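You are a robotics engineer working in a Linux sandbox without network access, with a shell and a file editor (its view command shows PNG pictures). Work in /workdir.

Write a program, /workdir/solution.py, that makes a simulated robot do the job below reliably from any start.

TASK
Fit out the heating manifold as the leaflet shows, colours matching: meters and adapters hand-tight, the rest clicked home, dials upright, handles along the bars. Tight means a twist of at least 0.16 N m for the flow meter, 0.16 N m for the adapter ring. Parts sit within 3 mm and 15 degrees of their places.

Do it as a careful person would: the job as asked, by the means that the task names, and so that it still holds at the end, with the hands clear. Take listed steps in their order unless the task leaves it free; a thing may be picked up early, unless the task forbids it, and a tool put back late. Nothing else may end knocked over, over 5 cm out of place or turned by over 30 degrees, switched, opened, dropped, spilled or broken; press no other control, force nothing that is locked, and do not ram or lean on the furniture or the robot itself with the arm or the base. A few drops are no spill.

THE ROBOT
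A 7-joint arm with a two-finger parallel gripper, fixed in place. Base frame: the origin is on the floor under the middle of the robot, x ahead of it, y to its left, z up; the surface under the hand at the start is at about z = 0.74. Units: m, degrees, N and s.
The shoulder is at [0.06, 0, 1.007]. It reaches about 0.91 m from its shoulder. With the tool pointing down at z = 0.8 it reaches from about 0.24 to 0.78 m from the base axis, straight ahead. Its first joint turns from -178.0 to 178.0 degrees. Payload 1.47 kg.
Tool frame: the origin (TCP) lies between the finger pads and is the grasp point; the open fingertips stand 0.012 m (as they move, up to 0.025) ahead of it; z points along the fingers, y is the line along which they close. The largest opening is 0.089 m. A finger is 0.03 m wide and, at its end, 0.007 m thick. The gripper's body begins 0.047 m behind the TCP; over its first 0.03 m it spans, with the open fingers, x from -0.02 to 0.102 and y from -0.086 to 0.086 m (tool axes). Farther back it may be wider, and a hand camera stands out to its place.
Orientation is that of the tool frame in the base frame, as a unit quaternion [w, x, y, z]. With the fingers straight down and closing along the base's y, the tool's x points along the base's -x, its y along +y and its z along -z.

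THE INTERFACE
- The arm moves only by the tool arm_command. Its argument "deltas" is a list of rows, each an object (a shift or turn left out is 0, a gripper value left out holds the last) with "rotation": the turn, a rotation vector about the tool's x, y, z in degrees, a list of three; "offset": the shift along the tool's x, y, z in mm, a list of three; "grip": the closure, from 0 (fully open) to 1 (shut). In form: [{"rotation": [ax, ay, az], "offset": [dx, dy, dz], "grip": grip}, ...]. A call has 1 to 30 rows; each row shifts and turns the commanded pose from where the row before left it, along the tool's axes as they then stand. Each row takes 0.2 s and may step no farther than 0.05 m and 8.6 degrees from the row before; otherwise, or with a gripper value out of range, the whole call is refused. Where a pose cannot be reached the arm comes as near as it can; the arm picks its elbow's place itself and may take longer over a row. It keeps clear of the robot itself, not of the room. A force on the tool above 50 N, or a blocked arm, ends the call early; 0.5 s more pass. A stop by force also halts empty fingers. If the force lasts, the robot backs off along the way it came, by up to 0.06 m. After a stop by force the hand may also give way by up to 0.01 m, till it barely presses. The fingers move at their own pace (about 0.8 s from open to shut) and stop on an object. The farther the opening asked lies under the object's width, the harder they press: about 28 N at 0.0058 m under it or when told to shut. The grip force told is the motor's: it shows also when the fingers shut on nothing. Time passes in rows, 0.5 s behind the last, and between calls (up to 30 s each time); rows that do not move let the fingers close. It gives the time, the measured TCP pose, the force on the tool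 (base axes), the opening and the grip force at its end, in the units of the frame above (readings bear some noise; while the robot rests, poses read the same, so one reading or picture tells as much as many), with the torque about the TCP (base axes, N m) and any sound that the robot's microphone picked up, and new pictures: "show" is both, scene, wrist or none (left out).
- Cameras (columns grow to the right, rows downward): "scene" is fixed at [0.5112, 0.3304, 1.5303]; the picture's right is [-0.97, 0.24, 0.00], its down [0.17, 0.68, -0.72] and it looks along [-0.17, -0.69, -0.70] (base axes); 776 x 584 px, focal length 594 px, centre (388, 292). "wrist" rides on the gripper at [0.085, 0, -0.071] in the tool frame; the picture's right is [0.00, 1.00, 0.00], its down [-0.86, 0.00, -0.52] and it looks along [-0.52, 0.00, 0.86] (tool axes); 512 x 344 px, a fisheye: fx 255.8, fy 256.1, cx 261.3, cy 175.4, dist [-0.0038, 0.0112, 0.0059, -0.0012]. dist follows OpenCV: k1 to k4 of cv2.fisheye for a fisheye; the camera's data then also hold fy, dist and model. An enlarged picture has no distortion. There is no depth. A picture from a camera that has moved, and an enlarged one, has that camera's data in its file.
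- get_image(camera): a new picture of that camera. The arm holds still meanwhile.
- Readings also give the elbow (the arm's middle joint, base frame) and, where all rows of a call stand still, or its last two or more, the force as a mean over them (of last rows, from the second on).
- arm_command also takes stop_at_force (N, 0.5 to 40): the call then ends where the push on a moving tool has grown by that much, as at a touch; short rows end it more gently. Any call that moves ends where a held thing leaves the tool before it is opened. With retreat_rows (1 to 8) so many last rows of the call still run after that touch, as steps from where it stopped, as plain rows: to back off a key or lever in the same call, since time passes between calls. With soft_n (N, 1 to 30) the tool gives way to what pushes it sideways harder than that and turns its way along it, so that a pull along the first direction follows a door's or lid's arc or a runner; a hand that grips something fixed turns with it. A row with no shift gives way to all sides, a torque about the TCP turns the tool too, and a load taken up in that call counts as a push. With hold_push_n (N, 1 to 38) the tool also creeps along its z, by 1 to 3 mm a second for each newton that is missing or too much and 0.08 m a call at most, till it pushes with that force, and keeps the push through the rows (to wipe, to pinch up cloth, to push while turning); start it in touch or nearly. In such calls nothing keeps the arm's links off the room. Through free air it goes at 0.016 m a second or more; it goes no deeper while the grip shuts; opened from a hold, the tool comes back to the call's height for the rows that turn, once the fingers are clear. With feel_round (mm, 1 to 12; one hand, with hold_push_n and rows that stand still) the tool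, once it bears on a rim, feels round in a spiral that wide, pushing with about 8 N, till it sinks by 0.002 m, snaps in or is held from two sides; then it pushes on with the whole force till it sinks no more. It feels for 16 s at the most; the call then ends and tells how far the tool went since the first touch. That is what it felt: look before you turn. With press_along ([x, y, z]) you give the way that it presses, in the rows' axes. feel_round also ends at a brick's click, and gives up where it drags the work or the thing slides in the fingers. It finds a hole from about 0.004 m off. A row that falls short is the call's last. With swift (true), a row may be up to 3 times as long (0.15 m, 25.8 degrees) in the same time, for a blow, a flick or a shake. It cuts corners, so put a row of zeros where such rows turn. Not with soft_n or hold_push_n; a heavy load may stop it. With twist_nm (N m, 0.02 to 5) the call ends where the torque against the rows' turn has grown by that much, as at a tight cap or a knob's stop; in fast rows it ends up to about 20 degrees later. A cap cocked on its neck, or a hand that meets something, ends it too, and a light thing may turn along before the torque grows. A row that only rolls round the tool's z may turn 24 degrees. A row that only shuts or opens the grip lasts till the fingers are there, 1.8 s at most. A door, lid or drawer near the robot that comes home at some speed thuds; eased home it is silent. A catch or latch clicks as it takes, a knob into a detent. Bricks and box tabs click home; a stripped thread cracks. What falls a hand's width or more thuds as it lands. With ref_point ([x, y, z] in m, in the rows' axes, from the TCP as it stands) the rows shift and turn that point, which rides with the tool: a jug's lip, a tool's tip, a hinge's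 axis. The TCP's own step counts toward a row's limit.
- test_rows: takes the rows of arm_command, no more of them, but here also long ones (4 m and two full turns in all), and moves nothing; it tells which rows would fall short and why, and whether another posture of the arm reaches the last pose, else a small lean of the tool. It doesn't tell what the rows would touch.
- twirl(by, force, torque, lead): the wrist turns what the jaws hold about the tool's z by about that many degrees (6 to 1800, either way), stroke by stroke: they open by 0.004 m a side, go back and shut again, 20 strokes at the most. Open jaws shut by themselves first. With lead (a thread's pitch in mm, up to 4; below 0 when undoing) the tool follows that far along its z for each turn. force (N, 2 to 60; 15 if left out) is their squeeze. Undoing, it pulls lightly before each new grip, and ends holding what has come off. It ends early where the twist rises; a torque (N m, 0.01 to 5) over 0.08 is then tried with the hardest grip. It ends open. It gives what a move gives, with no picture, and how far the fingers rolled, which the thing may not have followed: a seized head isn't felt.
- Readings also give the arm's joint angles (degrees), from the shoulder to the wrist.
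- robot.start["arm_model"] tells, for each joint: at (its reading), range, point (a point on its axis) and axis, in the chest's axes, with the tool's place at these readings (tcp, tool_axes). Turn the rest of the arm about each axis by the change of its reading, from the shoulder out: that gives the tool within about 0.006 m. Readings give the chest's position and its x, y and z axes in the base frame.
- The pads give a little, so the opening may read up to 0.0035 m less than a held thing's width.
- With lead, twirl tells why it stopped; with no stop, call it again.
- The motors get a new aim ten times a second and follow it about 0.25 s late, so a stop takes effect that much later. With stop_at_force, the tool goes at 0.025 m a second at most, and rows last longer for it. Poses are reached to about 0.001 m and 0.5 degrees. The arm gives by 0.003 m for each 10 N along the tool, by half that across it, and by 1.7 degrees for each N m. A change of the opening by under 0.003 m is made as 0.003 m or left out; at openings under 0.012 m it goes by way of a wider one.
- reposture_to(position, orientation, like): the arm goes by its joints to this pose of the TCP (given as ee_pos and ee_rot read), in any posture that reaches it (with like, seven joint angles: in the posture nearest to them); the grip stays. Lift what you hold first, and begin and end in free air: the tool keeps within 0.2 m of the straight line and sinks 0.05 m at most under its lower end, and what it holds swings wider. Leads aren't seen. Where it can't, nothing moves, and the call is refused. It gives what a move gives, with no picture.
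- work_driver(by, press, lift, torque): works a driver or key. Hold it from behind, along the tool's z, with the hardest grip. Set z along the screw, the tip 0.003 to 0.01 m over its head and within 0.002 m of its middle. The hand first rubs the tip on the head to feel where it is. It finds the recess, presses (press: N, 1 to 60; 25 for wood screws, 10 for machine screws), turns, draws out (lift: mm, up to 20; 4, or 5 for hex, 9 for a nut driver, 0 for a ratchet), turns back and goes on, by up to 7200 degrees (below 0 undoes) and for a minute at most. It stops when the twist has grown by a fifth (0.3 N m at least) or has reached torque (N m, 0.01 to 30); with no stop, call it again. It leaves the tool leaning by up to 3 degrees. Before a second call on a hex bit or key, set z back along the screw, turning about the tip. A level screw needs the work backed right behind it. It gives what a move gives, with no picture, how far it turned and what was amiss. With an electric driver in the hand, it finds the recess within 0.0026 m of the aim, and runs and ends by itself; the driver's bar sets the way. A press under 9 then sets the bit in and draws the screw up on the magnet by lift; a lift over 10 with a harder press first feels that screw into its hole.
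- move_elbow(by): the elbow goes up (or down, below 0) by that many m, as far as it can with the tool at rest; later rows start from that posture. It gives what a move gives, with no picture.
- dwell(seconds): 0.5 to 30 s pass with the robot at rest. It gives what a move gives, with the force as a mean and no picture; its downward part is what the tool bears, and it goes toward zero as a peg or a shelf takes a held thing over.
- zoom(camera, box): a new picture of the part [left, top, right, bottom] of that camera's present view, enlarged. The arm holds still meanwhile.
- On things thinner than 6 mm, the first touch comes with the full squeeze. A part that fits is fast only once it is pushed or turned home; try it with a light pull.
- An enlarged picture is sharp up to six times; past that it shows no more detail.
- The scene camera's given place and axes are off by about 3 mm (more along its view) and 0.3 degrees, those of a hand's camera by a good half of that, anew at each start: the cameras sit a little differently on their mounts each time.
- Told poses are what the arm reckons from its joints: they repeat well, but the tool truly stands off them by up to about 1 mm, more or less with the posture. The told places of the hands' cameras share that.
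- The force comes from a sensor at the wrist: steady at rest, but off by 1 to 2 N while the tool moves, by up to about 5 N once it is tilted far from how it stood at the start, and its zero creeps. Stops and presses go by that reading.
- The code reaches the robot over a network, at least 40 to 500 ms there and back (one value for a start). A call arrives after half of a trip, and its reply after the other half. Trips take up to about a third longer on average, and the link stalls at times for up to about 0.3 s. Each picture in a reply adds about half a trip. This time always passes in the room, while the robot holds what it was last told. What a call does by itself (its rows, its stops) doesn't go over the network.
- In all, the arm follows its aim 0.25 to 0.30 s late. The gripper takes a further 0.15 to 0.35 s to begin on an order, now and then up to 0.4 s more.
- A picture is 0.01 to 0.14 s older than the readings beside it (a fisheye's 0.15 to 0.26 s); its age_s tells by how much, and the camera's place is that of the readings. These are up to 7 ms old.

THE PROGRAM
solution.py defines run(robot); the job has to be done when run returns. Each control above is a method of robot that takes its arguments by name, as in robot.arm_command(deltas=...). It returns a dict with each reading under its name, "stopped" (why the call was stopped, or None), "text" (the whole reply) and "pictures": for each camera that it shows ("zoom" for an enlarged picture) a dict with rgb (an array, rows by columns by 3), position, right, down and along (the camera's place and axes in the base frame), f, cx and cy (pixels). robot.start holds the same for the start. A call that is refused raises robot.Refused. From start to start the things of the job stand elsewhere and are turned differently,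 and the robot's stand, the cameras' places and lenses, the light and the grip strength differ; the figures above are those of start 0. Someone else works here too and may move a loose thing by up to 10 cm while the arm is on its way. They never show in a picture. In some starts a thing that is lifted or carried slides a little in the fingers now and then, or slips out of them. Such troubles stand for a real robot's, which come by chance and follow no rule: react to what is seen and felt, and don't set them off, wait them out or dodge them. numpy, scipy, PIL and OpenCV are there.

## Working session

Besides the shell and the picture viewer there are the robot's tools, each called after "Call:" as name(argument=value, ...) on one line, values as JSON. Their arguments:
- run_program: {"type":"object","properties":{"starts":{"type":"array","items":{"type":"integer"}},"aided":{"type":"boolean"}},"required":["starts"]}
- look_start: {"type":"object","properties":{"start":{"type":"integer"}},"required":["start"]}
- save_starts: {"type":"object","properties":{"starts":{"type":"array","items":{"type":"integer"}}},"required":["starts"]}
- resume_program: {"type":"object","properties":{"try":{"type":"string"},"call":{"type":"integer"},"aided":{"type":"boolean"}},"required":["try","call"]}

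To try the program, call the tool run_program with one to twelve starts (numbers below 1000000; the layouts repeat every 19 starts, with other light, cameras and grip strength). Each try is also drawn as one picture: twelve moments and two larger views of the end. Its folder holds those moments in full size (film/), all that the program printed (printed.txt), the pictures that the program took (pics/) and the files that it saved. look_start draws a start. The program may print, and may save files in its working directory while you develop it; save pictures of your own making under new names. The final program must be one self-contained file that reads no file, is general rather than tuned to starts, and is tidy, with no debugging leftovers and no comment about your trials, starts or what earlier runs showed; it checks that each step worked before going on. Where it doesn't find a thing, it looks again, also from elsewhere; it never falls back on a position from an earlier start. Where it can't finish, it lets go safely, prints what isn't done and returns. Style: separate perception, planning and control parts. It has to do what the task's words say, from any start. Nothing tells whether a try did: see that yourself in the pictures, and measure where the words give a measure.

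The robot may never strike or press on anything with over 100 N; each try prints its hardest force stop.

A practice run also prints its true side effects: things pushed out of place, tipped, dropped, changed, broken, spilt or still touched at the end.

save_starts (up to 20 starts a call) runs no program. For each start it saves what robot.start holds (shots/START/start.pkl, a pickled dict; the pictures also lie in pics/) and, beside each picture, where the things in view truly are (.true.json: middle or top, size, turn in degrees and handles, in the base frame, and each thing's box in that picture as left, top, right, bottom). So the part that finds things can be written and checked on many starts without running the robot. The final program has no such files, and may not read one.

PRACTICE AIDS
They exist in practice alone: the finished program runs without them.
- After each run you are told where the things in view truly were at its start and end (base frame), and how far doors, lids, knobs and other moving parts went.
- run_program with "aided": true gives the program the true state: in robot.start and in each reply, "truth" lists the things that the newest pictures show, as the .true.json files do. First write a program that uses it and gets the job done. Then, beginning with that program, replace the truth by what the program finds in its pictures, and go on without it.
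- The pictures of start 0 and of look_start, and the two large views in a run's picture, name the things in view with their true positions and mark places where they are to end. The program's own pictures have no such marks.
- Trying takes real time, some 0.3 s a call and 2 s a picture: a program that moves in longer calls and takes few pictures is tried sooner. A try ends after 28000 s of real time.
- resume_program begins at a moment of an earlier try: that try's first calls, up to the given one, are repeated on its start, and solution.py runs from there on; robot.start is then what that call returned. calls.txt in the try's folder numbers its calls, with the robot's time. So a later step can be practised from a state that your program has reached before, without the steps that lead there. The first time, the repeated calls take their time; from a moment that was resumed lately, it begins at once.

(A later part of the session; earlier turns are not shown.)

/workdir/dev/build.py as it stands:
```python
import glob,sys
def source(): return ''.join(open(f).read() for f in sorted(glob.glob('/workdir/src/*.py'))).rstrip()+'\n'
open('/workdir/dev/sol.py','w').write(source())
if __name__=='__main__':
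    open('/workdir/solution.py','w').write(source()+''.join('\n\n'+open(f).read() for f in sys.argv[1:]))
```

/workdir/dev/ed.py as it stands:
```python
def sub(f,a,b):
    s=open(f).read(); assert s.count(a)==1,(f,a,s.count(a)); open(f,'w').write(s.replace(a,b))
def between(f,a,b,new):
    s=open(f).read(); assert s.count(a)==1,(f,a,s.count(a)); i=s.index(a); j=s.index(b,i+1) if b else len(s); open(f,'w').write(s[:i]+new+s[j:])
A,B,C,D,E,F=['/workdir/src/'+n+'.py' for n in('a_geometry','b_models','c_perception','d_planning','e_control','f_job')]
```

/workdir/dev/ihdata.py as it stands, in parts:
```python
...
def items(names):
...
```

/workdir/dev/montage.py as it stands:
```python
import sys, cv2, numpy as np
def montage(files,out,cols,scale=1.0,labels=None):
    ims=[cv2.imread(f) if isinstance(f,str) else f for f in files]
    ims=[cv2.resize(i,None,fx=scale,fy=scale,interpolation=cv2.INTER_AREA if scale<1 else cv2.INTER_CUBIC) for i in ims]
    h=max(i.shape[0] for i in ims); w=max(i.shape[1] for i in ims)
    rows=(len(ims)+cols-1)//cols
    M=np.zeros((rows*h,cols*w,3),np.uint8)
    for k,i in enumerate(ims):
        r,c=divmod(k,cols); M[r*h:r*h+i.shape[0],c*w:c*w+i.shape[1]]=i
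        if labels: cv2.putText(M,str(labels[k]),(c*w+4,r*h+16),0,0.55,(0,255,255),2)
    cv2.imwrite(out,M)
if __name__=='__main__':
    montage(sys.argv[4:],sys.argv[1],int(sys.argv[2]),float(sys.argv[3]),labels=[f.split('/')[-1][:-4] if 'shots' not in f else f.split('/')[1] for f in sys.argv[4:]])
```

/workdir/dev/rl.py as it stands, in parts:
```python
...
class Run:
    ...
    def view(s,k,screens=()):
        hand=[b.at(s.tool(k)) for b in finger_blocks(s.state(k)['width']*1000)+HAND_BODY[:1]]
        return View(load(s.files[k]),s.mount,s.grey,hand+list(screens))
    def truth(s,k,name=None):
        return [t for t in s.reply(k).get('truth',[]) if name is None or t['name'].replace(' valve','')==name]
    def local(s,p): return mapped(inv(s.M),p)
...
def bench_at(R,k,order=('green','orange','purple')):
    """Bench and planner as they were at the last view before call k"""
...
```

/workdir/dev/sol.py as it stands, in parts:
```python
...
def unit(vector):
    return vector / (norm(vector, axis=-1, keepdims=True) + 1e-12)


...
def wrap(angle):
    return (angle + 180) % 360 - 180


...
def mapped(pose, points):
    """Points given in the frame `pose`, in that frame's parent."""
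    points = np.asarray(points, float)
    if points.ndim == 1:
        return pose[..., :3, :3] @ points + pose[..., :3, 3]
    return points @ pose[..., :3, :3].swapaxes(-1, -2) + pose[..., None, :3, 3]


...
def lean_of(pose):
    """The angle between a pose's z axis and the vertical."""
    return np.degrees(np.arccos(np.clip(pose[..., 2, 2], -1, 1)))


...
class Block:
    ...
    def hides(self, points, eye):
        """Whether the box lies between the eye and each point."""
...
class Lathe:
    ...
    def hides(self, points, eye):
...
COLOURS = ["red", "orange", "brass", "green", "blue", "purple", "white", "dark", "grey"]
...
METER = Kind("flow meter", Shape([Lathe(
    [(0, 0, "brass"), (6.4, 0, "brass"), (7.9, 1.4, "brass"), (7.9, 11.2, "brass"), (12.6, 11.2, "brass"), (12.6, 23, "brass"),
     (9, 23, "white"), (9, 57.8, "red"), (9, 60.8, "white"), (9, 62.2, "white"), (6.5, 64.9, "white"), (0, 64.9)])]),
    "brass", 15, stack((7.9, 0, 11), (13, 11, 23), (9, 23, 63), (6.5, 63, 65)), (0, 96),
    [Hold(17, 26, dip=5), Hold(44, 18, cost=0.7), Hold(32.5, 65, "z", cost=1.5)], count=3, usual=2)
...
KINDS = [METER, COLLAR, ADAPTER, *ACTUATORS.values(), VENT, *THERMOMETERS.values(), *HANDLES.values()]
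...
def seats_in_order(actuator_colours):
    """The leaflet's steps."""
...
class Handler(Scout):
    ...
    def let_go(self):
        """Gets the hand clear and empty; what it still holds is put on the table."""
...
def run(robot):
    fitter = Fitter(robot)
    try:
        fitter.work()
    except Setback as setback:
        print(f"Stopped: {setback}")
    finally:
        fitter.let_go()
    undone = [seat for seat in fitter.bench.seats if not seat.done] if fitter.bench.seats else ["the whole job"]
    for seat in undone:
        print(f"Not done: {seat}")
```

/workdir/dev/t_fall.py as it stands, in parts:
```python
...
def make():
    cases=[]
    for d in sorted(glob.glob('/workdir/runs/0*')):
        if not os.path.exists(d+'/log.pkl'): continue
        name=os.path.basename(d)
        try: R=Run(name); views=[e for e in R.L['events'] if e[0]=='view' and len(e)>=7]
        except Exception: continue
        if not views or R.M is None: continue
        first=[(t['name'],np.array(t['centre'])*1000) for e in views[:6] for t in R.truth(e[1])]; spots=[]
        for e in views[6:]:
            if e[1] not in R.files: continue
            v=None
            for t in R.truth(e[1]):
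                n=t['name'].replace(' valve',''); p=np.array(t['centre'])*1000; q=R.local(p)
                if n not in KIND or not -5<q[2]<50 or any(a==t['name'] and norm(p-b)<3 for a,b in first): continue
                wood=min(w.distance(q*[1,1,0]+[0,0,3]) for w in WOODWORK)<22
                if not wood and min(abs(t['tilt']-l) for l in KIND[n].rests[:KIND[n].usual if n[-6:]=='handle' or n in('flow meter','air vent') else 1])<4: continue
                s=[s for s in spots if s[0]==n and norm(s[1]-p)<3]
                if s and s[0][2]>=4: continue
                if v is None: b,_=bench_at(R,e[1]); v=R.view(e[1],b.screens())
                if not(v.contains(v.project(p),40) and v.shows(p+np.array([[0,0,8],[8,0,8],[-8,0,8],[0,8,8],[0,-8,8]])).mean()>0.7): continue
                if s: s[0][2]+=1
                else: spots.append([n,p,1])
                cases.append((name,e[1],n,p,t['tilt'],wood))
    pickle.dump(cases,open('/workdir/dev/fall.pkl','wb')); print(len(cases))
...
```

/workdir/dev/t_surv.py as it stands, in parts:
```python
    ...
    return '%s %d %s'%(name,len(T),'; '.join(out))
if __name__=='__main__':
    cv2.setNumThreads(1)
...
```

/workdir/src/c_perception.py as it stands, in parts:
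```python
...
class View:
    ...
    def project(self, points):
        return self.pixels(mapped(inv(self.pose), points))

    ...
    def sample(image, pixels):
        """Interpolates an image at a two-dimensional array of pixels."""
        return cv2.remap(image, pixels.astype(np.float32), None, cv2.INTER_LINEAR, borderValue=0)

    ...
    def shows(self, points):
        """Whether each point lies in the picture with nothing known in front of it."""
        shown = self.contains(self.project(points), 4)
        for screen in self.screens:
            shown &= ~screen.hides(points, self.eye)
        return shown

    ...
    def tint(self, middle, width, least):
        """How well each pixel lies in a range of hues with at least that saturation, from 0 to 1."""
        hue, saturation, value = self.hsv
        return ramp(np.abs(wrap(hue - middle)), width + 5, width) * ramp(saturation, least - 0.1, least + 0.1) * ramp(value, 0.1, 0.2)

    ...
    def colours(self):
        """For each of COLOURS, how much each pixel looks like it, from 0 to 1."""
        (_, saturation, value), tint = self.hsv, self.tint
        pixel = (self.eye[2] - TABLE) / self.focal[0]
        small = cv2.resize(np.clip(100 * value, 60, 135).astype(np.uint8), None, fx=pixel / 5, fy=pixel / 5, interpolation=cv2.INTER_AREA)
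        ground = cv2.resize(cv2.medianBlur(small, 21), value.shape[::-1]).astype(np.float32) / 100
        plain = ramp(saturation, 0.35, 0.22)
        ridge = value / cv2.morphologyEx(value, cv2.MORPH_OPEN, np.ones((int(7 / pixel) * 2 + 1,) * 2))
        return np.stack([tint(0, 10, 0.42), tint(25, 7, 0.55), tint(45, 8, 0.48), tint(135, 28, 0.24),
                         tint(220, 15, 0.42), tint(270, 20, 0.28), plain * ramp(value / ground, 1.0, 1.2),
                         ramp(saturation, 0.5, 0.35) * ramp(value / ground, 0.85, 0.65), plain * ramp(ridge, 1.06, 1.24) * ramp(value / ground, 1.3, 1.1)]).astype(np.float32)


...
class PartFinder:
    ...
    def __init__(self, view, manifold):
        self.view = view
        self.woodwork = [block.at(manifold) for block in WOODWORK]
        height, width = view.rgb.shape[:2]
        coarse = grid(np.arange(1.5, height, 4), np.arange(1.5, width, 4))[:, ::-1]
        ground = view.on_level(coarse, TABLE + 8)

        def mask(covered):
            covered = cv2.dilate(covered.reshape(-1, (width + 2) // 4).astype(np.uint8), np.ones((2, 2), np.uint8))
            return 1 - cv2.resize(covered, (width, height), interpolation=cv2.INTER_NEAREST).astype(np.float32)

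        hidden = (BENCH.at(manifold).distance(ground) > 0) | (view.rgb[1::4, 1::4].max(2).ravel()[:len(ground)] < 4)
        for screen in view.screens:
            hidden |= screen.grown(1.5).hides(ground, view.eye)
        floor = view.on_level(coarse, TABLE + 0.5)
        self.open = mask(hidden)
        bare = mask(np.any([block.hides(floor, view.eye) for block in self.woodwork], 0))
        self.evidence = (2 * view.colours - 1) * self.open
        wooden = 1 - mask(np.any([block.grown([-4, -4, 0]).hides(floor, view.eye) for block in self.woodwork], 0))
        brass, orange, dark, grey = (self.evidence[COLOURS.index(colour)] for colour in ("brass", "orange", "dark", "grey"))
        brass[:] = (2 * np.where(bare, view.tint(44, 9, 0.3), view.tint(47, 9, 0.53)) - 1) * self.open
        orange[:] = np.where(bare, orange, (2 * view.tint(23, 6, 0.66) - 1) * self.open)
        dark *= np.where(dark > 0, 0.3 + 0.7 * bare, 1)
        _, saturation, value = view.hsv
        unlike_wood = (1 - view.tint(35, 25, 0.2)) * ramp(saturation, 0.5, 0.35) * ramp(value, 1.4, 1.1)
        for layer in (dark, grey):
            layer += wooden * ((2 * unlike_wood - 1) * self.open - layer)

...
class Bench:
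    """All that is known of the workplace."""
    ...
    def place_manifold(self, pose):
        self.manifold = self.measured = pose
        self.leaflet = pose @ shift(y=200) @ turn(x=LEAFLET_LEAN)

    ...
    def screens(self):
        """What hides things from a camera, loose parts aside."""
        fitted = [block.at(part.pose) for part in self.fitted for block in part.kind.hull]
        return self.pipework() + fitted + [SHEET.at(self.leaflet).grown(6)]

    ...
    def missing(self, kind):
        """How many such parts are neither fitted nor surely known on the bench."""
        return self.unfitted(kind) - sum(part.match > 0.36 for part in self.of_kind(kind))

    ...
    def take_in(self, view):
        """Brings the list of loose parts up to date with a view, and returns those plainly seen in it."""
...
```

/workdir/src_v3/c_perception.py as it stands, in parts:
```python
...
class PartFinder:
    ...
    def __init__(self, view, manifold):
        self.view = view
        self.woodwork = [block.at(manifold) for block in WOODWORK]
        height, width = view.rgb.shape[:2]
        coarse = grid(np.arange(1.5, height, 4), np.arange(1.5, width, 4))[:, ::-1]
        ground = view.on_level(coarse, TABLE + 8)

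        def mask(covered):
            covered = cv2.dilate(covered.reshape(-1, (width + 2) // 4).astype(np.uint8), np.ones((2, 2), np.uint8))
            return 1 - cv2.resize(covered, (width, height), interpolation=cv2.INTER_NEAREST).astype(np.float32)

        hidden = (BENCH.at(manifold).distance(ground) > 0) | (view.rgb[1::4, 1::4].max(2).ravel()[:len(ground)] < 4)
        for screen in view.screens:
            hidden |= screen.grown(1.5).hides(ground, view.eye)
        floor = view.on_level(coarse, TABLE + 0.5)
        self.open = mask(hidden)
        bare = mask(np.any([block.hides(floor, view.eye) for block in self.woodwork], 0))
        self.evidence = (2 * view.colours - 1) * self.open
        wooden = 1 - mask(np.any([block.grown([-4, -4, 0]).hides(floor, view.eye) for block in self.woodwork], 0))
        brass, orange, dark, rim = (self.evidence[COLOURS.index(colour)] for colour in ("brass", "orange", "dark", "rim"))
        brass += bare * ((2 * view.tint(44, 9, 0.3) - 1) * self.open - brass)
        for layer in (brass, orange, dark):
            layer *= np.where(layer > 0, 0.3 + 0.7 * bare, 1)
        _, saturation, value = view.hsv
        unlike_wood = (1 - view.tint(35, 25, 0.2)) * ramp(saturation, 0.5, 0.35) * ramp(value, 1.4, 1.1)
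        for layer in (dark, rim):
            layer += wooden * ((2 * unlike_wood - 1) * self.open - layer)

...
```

View /workdir/view/m.png

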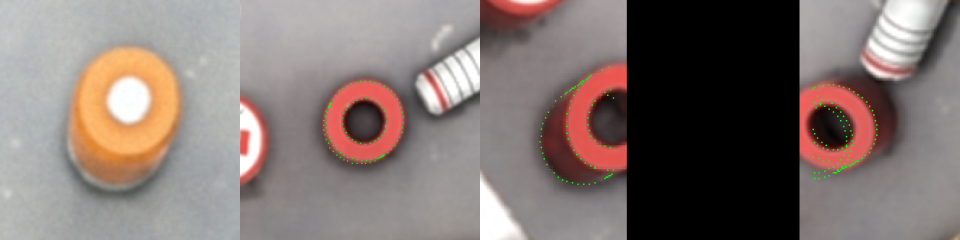

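```bash
cd /workdir/dev; export OMP_NUM_THREADS=1; cat > t_col.py <<'E'
from rl import *
rows={}
for d in sorted(glob.glob('/workdir/runs/0*')):
    name=os.path.basename(d)
    try: R=Run(name); ev=[e for e in R.L['events'] if e[0]=='view'][:6]; ks=[k for k in R.files if k<=ev[0][1] and R.calls[k-1][0]=='zoom'][-6:]; ev[5][6]
    except Exception: continue
    b,_=bench_at(R,ev[0][1]); S={}
    for k in ks:
        v=R.view(k,b.screens()); hsv=np.dstack(v.hsv)
        for p in b.loose:
            pts,n,a,c=p.kind.shape.skin; eye=mapped(inv(p.pose),v.eye); m=((n*unit(eye-pts)).sum(1)>0.5)&~p.kind.shape.hides(pts,eye)&(c==COLOURS.index(p.kind.colour))
            pts=mapped(p.pose,pts[m]); pts=pts[v.shows(pts)]
            if len(pts)>20 and p.kind.colour!='dark': S.setdefault(p.kind.colour,[]).append(v.sample(hsv,v.project(pts)[None])[0])
    for c,s in S.items():
        s=np.concatenate(s); rows.setdefault(c,[]).append((name[1:3]+'_'+name[9:],int(R.grey.mean()),*np.percentile(wrap(s[:,0]-100)+100,[20,50,80]).round().astype(int),*(100*np.percentile(s[:,1],[20,50,80])).round().astype(int)))
print(sorted(r[1] for r in rows['red']))
for c,r in rows.items():
    print(c,len(r),'low sat',*[' %s g%d h%d/%d/%d s%d/%d/%d |'%x for x in sorted(r,key=lambda x:x[6])[:3]]); r=sorted(r,key=lambda x:x[3]); print('     hue',*[' %s g%d h%d/%d/%d s%d/%d/%d |'%x for x in (r[0],r[len(r)//2],r[-1])])
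E
python3 t_col.py
```

```text
[106, 113, 119, 120, 121, 122, 122, 125, 126, 128, 128, 133, 133, 135, 137, 137, 138, 140, 141, 144, 144, 144, 145, 146, 146, 147, 148, 148, 149, 149, 150, 150, 154, 154, 155, 160, 162, 170, 171]
brass 39 low sat  18_15 g170 h40/42/44 s52/57/62 |  19_36 g162 h39/41/43 s50/57/63 |  18_16 g150 h39/41/42 s54/58/64 |
     hue  17_6 g144 h39/40/42 s54/59/63 |  19_18 g137 h39/41/42 s56/60/65 |  19_25 g106 h40/42/43 s55/60/64 |
red 39 low sat  21_47 g171 h2/2/3 s51/57/60 |  17_3 g128 h1/2/2 s52/58/63 |  18_15 g170 h1/1/2 s51/58/63 |
     hue  17_4 g113 h1/1/2 s52/59/62 |  19_22 g120 h1/2/3 s51/58/63 |  21_39 g133 h2/3/3 s56/61/63 |
green 39 low sat  18_12 g160 h128/129/129 s38/41/43 |  19_20 g146 h127/129/130 s39/41/46 |  21_48 g147 h127/128/129 s37/41/46 |
     hue  17_8 g149 h127/128/129 s40/43/47 |  18_11 g144 h129/130/130 s40/42/44 |  18_15 g170 h132/133/133 s39/42/45 |
purple 39 low sat  21_47 g171 h269/270/270 s38/40/42 |  21_45 g121 h270/271/272 s39/41/44 |  17_8 g149 h271/271/272 s39/42/47 |
     hue  18_15 g170 h267/267/267 s40/42/43 |  19_28 g128 h269/270/270 s41/42/44 |  21_41 g140 h271/272/273 s40/42/45 |
blue 39 low sat  19_21 g154 h221/222/224 s38/55/61 |  19_36 g162 h222/222/223 s44/56/60 |  17_2 g149 h221/222/223 s43/57/61 |
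     hue  18_0 g154 h221/221/222 s45/57/58 |  18_15 g170 h221/222/223 s44/60/62 |  19_22 g120 h222/223/224 s47/59/64 |
orange 38 low sat  19_36 g162 h26/28/29 s59/61/64 |  18_15 g170 h27/29/31 s56/64/69 |  18_16 g150 h25/26/27 s62/65/72 |
     hue  17_9 g122 h25/25/26 s67/69/70 |  19_25 g106 h25/26/26 s65/68/72 |  18_15 g170 h27/29/31 s56/64/69 |
```

```bash
cd /workdir/dev; export OMP_NUM_THREADS=1; cat > t_x2.py <<'E'
from rl import *
for name in ('021_start47','018_start15'):
  R=Run(name); b,_=bench_at(R,60); print(name,R.grey); n=0
  for k in R.files:
    if R.calls[k-1][0]!='zoom' or k>900 or k<20: continue
    v=R.view(k,b.screens()); hsv=np.dstack(v.hsv); out=[]
    for p in b.loose:
        if p.kind.colour in('orange','brass') and p.kind is not METER:
            pts,nn,a,c=p.kind.shape.skin; eye=mapped(inv(p.pose),v.eye); m=((nn*unit(eye-pts)).sum(1)>0.5)&~p.kind.shape.hides(pts,eye)&(c==COLOURS.index(p.kind.colour))
            pts=mapped(p.pose,pts[m]); pts=pts[v.shows(pts)]
            if len(pts)>80: u=v.project(pts)[None]; out.append((p.kind.colour,np.median(v.sample(v.rgb,u)[0],0).round(),np.percentile(v.sample(hsv,u)[0],[20,50,80],axis=0).T[:2]*[[1],[100]]))
    if any(o[0]=='orange' for o in out) or out and n<2:
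        n+=1
        if n<9: print(k,'own grey',np.median(v.rgb[::4,::4].reshape(-1,3),0),*['%s %s h%s s%s'%(c,r,*x.round()) for c,r,x in out])
E
python3 t_x2.py
```

```text
021_start47 [171.  173.5 170.5]
29 own grey [182. 185. 184.] orange [247. 176. 104.] h[27. 29. 30.] s[55. 58. 63.]
36 own grey [173. 175. 171.] brass [199. 165.  81.] h[41. 42. 43.] s[57. 59. 61.]
54 own grey [169. 169. 165.] orange [238. 170. 100.] h[27. 29. 30.] s[54. 57. 71.]
486 own grey [172. 174. 171.] orange [242. 174. 103.] h[27. 29. 30.] s[53. 57. 66.]
490 own grey [177. 180. 179.] orange [239. 168.  97.] h[27. 29. 30.] s[56. 59. 63.]
500 own grey [183. 187. 185.] orange [160.  97.  45.] h[24. 25. 26.] s[65. 71. 73.]
507 own grey [180. 182. 180.] orange [239. 167.  92.] h[27. 29. 30.] s[43. 60. 64.]
564 own grey [181. 182. 178.] orange [252. 182. 107.] h[27. 29. 30.] s[53. 57. 67.]
018_start15 [177.5 170.  165. ]
24 own grey [177. 168. 160.] orange [254. 171.  97.] h[26. 30. 32.] s[55. 58. 66.]
27 own grey [188. 184. 186.] orange [252. 157.  78.] h[27. 28. 30.] s[64. 66. 70.]
42 own grey [171. 162. 158.] orange [254. 168.  90.] h[26. 29. 30.] s[58. 61. 72.]
669 own grey [173. 161. 153.] orange [244. 142.  65.] h[26. 27. 28.] s[69. 71. 72.]
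674 own grey [114.  91.  63.] orange [143.  81.  37.] h[24. 25. 26.] s[64. 71. 75.]
813 own grey [160. 151. 146.] orange [163. 159. 159.] h[216. 219. 221.] s[4. 5. 6.]
821 own grey [164. 156. 151.] orange [172. 168. 168.] h[216. 219. 221.] s[4. 4. 6.]
824 own grey [146. 138. 133.] orange [148. 145. 145.] h[215. 219. 222.] s[4. 5. 6.]
```

```bash
cd /workdir/dev; export OMP_NUM_THREADS=1; python3 - <<'E'
from ed import *
sub(C,'tint(25, 7, 0.55), tint(45, 8, 0.48)','tint(25, 6, 0.45), tint(46, 8, 0.48)')
between(C,'''        brass[:] = (2''','''        _, saturation, value = view.hsv
        unlike_wood''','''        brass += bare * ((2 * view.tint(44, 9, 0.3) - 1) * self.open - brass)
        for layer, trust in ((orange, 0.6), (dark, 0.3)):
            layer *= np.where((layer > 0) & (bare == 0), trust, 1)
''')
sub(F,'''    finally:
        fitter.let_go()
    undone = [seat for seat in fitter.bench.seats if not seat.done] if fitter.bench.seats else ["the whole job"]
    for seat in undone:
        print(f"Not done: {seat}")''','''    finally:
        fitter.let_go()
        for seat in [seat for seat in fitter.bench.seats if not seat.done] if fitter.bench.seats else ["the whole job"]:
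            print(f"Not done: {seat}")''')
E
python3 -c "import build"; cat > t_match.py <<'E'
# lowest matches of each kind over the overview views of logged runs, and all extra finds
from rl import *
import multiprocessing as mp
def one(name):
    try: R=Run(name); ev=[e for e in R.L['events'] if e[0]=='view'][:6]; ks=[k for k in R.files if k<=ev[0][1] and R.calls[k-1][0]=='zoom'][-6:]; ev[5][6]
    except Exception: return name,[],[]
    b=Bench(); b.place_manifold(R.M); b.leaflet=ev[0][5]; b.seats=seats_in_order(('green','orange','purple')); T=[]; got=[]; false=[]
    for k in ks: T+=[(t['name'].replace(' valve',''),np.array(t['centre'])*1000,t['tilt']) for t in R.truth(k)]
    for k in ks:
        for p in b.take_in(R.view(k,b.screens())):
            t=[t for t in T if t[0]==p.kind.name and norm(t[1]-p.middle)<10]
            if t: got.append((p.kind.name,p.match,name[1:3]+'_'+name[9:],k,min(norm(x[1]-p.middle) for x in t),abs(t[0][2]-lean_of(p.pose))))
            elif p.kind.name!='blue handle' or p.match<0.45: false.append('%s #%d %s %s lean %.0f m%.2f'%(name[1:3]+'_'+name[9:],k,p.kind.name,R.local(p.middle),lean_of(p.pose),p.match))
    false+=['%s MISSING %s'%(name,k.name) for k in KINDS if b.missing(k)>0]
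    return name,got,false
if __name__=='__main__':
    cv2.setNumThreads(1)
    res=mp.Pool(2).map(one,[os.path.basename(d) for a in sys.argv[1:] for d in sorted(glob.glob('/workdir/runs/'+a))],1); got=[g for r in res for g in r[1]]
    for k in KINDS:
        g=sorted([x for x in got if x[0]==k.name],key=lambda x:x[1])
        if g: print('%-16s n%d med %.2f err90 %.1f wrong lean %d; low:'%(k.name,len(g),g[len(g)//2][1],np.percentile([x[4] for x in g],90),sum(x[5]>20 for x in g)),*['%.2f(%s#%d)'%x[1:4] for x in g[:3]])
    print(*[f for r in res for f in r[2]],sep='\n')
E
time python3 t_match.py '021*' '019*' '018*'
```

```text
flow meter       n201 med 0.57 err90 2.0 wrong lean 0; low: 0.30(21_48#39) 0.43(21_47#42) 0.43(18_10#36)
locking collar   n182 med 0.68 err90 1.9 wrong lean 2; low: 0.53(21_47#42) 0.56(19_28#41) 0.56(19_22#43)
adapter ring     n175 med 0.59 err90 1.7 wrong lean 0; low: 0.51(21_47#42) 0.51(19_27#38) 0.52(18_12#38)
green actuator   n53 med 0.58 err90 1.6 wrong lean 0; low: 0.50(21_48#36) 0.51(19_27#35) 0.52(19_25#26)
orange actuator  n59 med 0.61 err90 1.6 wrong lean 0; low: 0.51(18_15#24) 0.52(21_47#29) 0.53(18_12#23)
purple actuator  n63 med 0.56 err90 1.7 wrong lean 0; low: 0.46(19_27#35) 0.46(21_49#25) 0.46(21_46#35)
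air vent         n50 med 0.58 err90 1.6 wrong lean 0; low: 0.50(18_13#39) 0.51(19_22#36) 0.52(21_41#34)
red thermometer  n65 med 0.58 err90 1.6 wrong lean 0; low: 0.45(21_47#29) 0.46(21_47#32) 0.49(21_48#29)
blue thermometer n60 med 0.54 err90 1.8 wrong lean 0; low: 0.44(21_47#29) 0.46(21_48#26) 0.47(19_21#28)
red handle       n65 med 0.62 err90 2.2 wrong lean 0; low: 0.51(21_48#29) 0.52(21_47#26) 0.55(18_5#30)
blue handle      n1 med 0.58 err90 1.8 wrong lean 0; low: 0.58(19_36#51)
21_43 #25 adapter ring [-256.   208.    19.4] lean 114 m0.35
real	6m33.984s
user	12m42.228s
sys	0m2.726s
```

```bash
cd /workdir; export OMP_NUM_THREADS=1; python3 dev/build.py dev/trace.py; timeout 500 python3 dev/smoke.py 2>&1 | tail -5; df -h /workdir | tail -1
```

```text
done 0/17, setbacks 2, cpu 58 s
smoke ok
/dev/vda        252G  5.3G   76G   7% /
```

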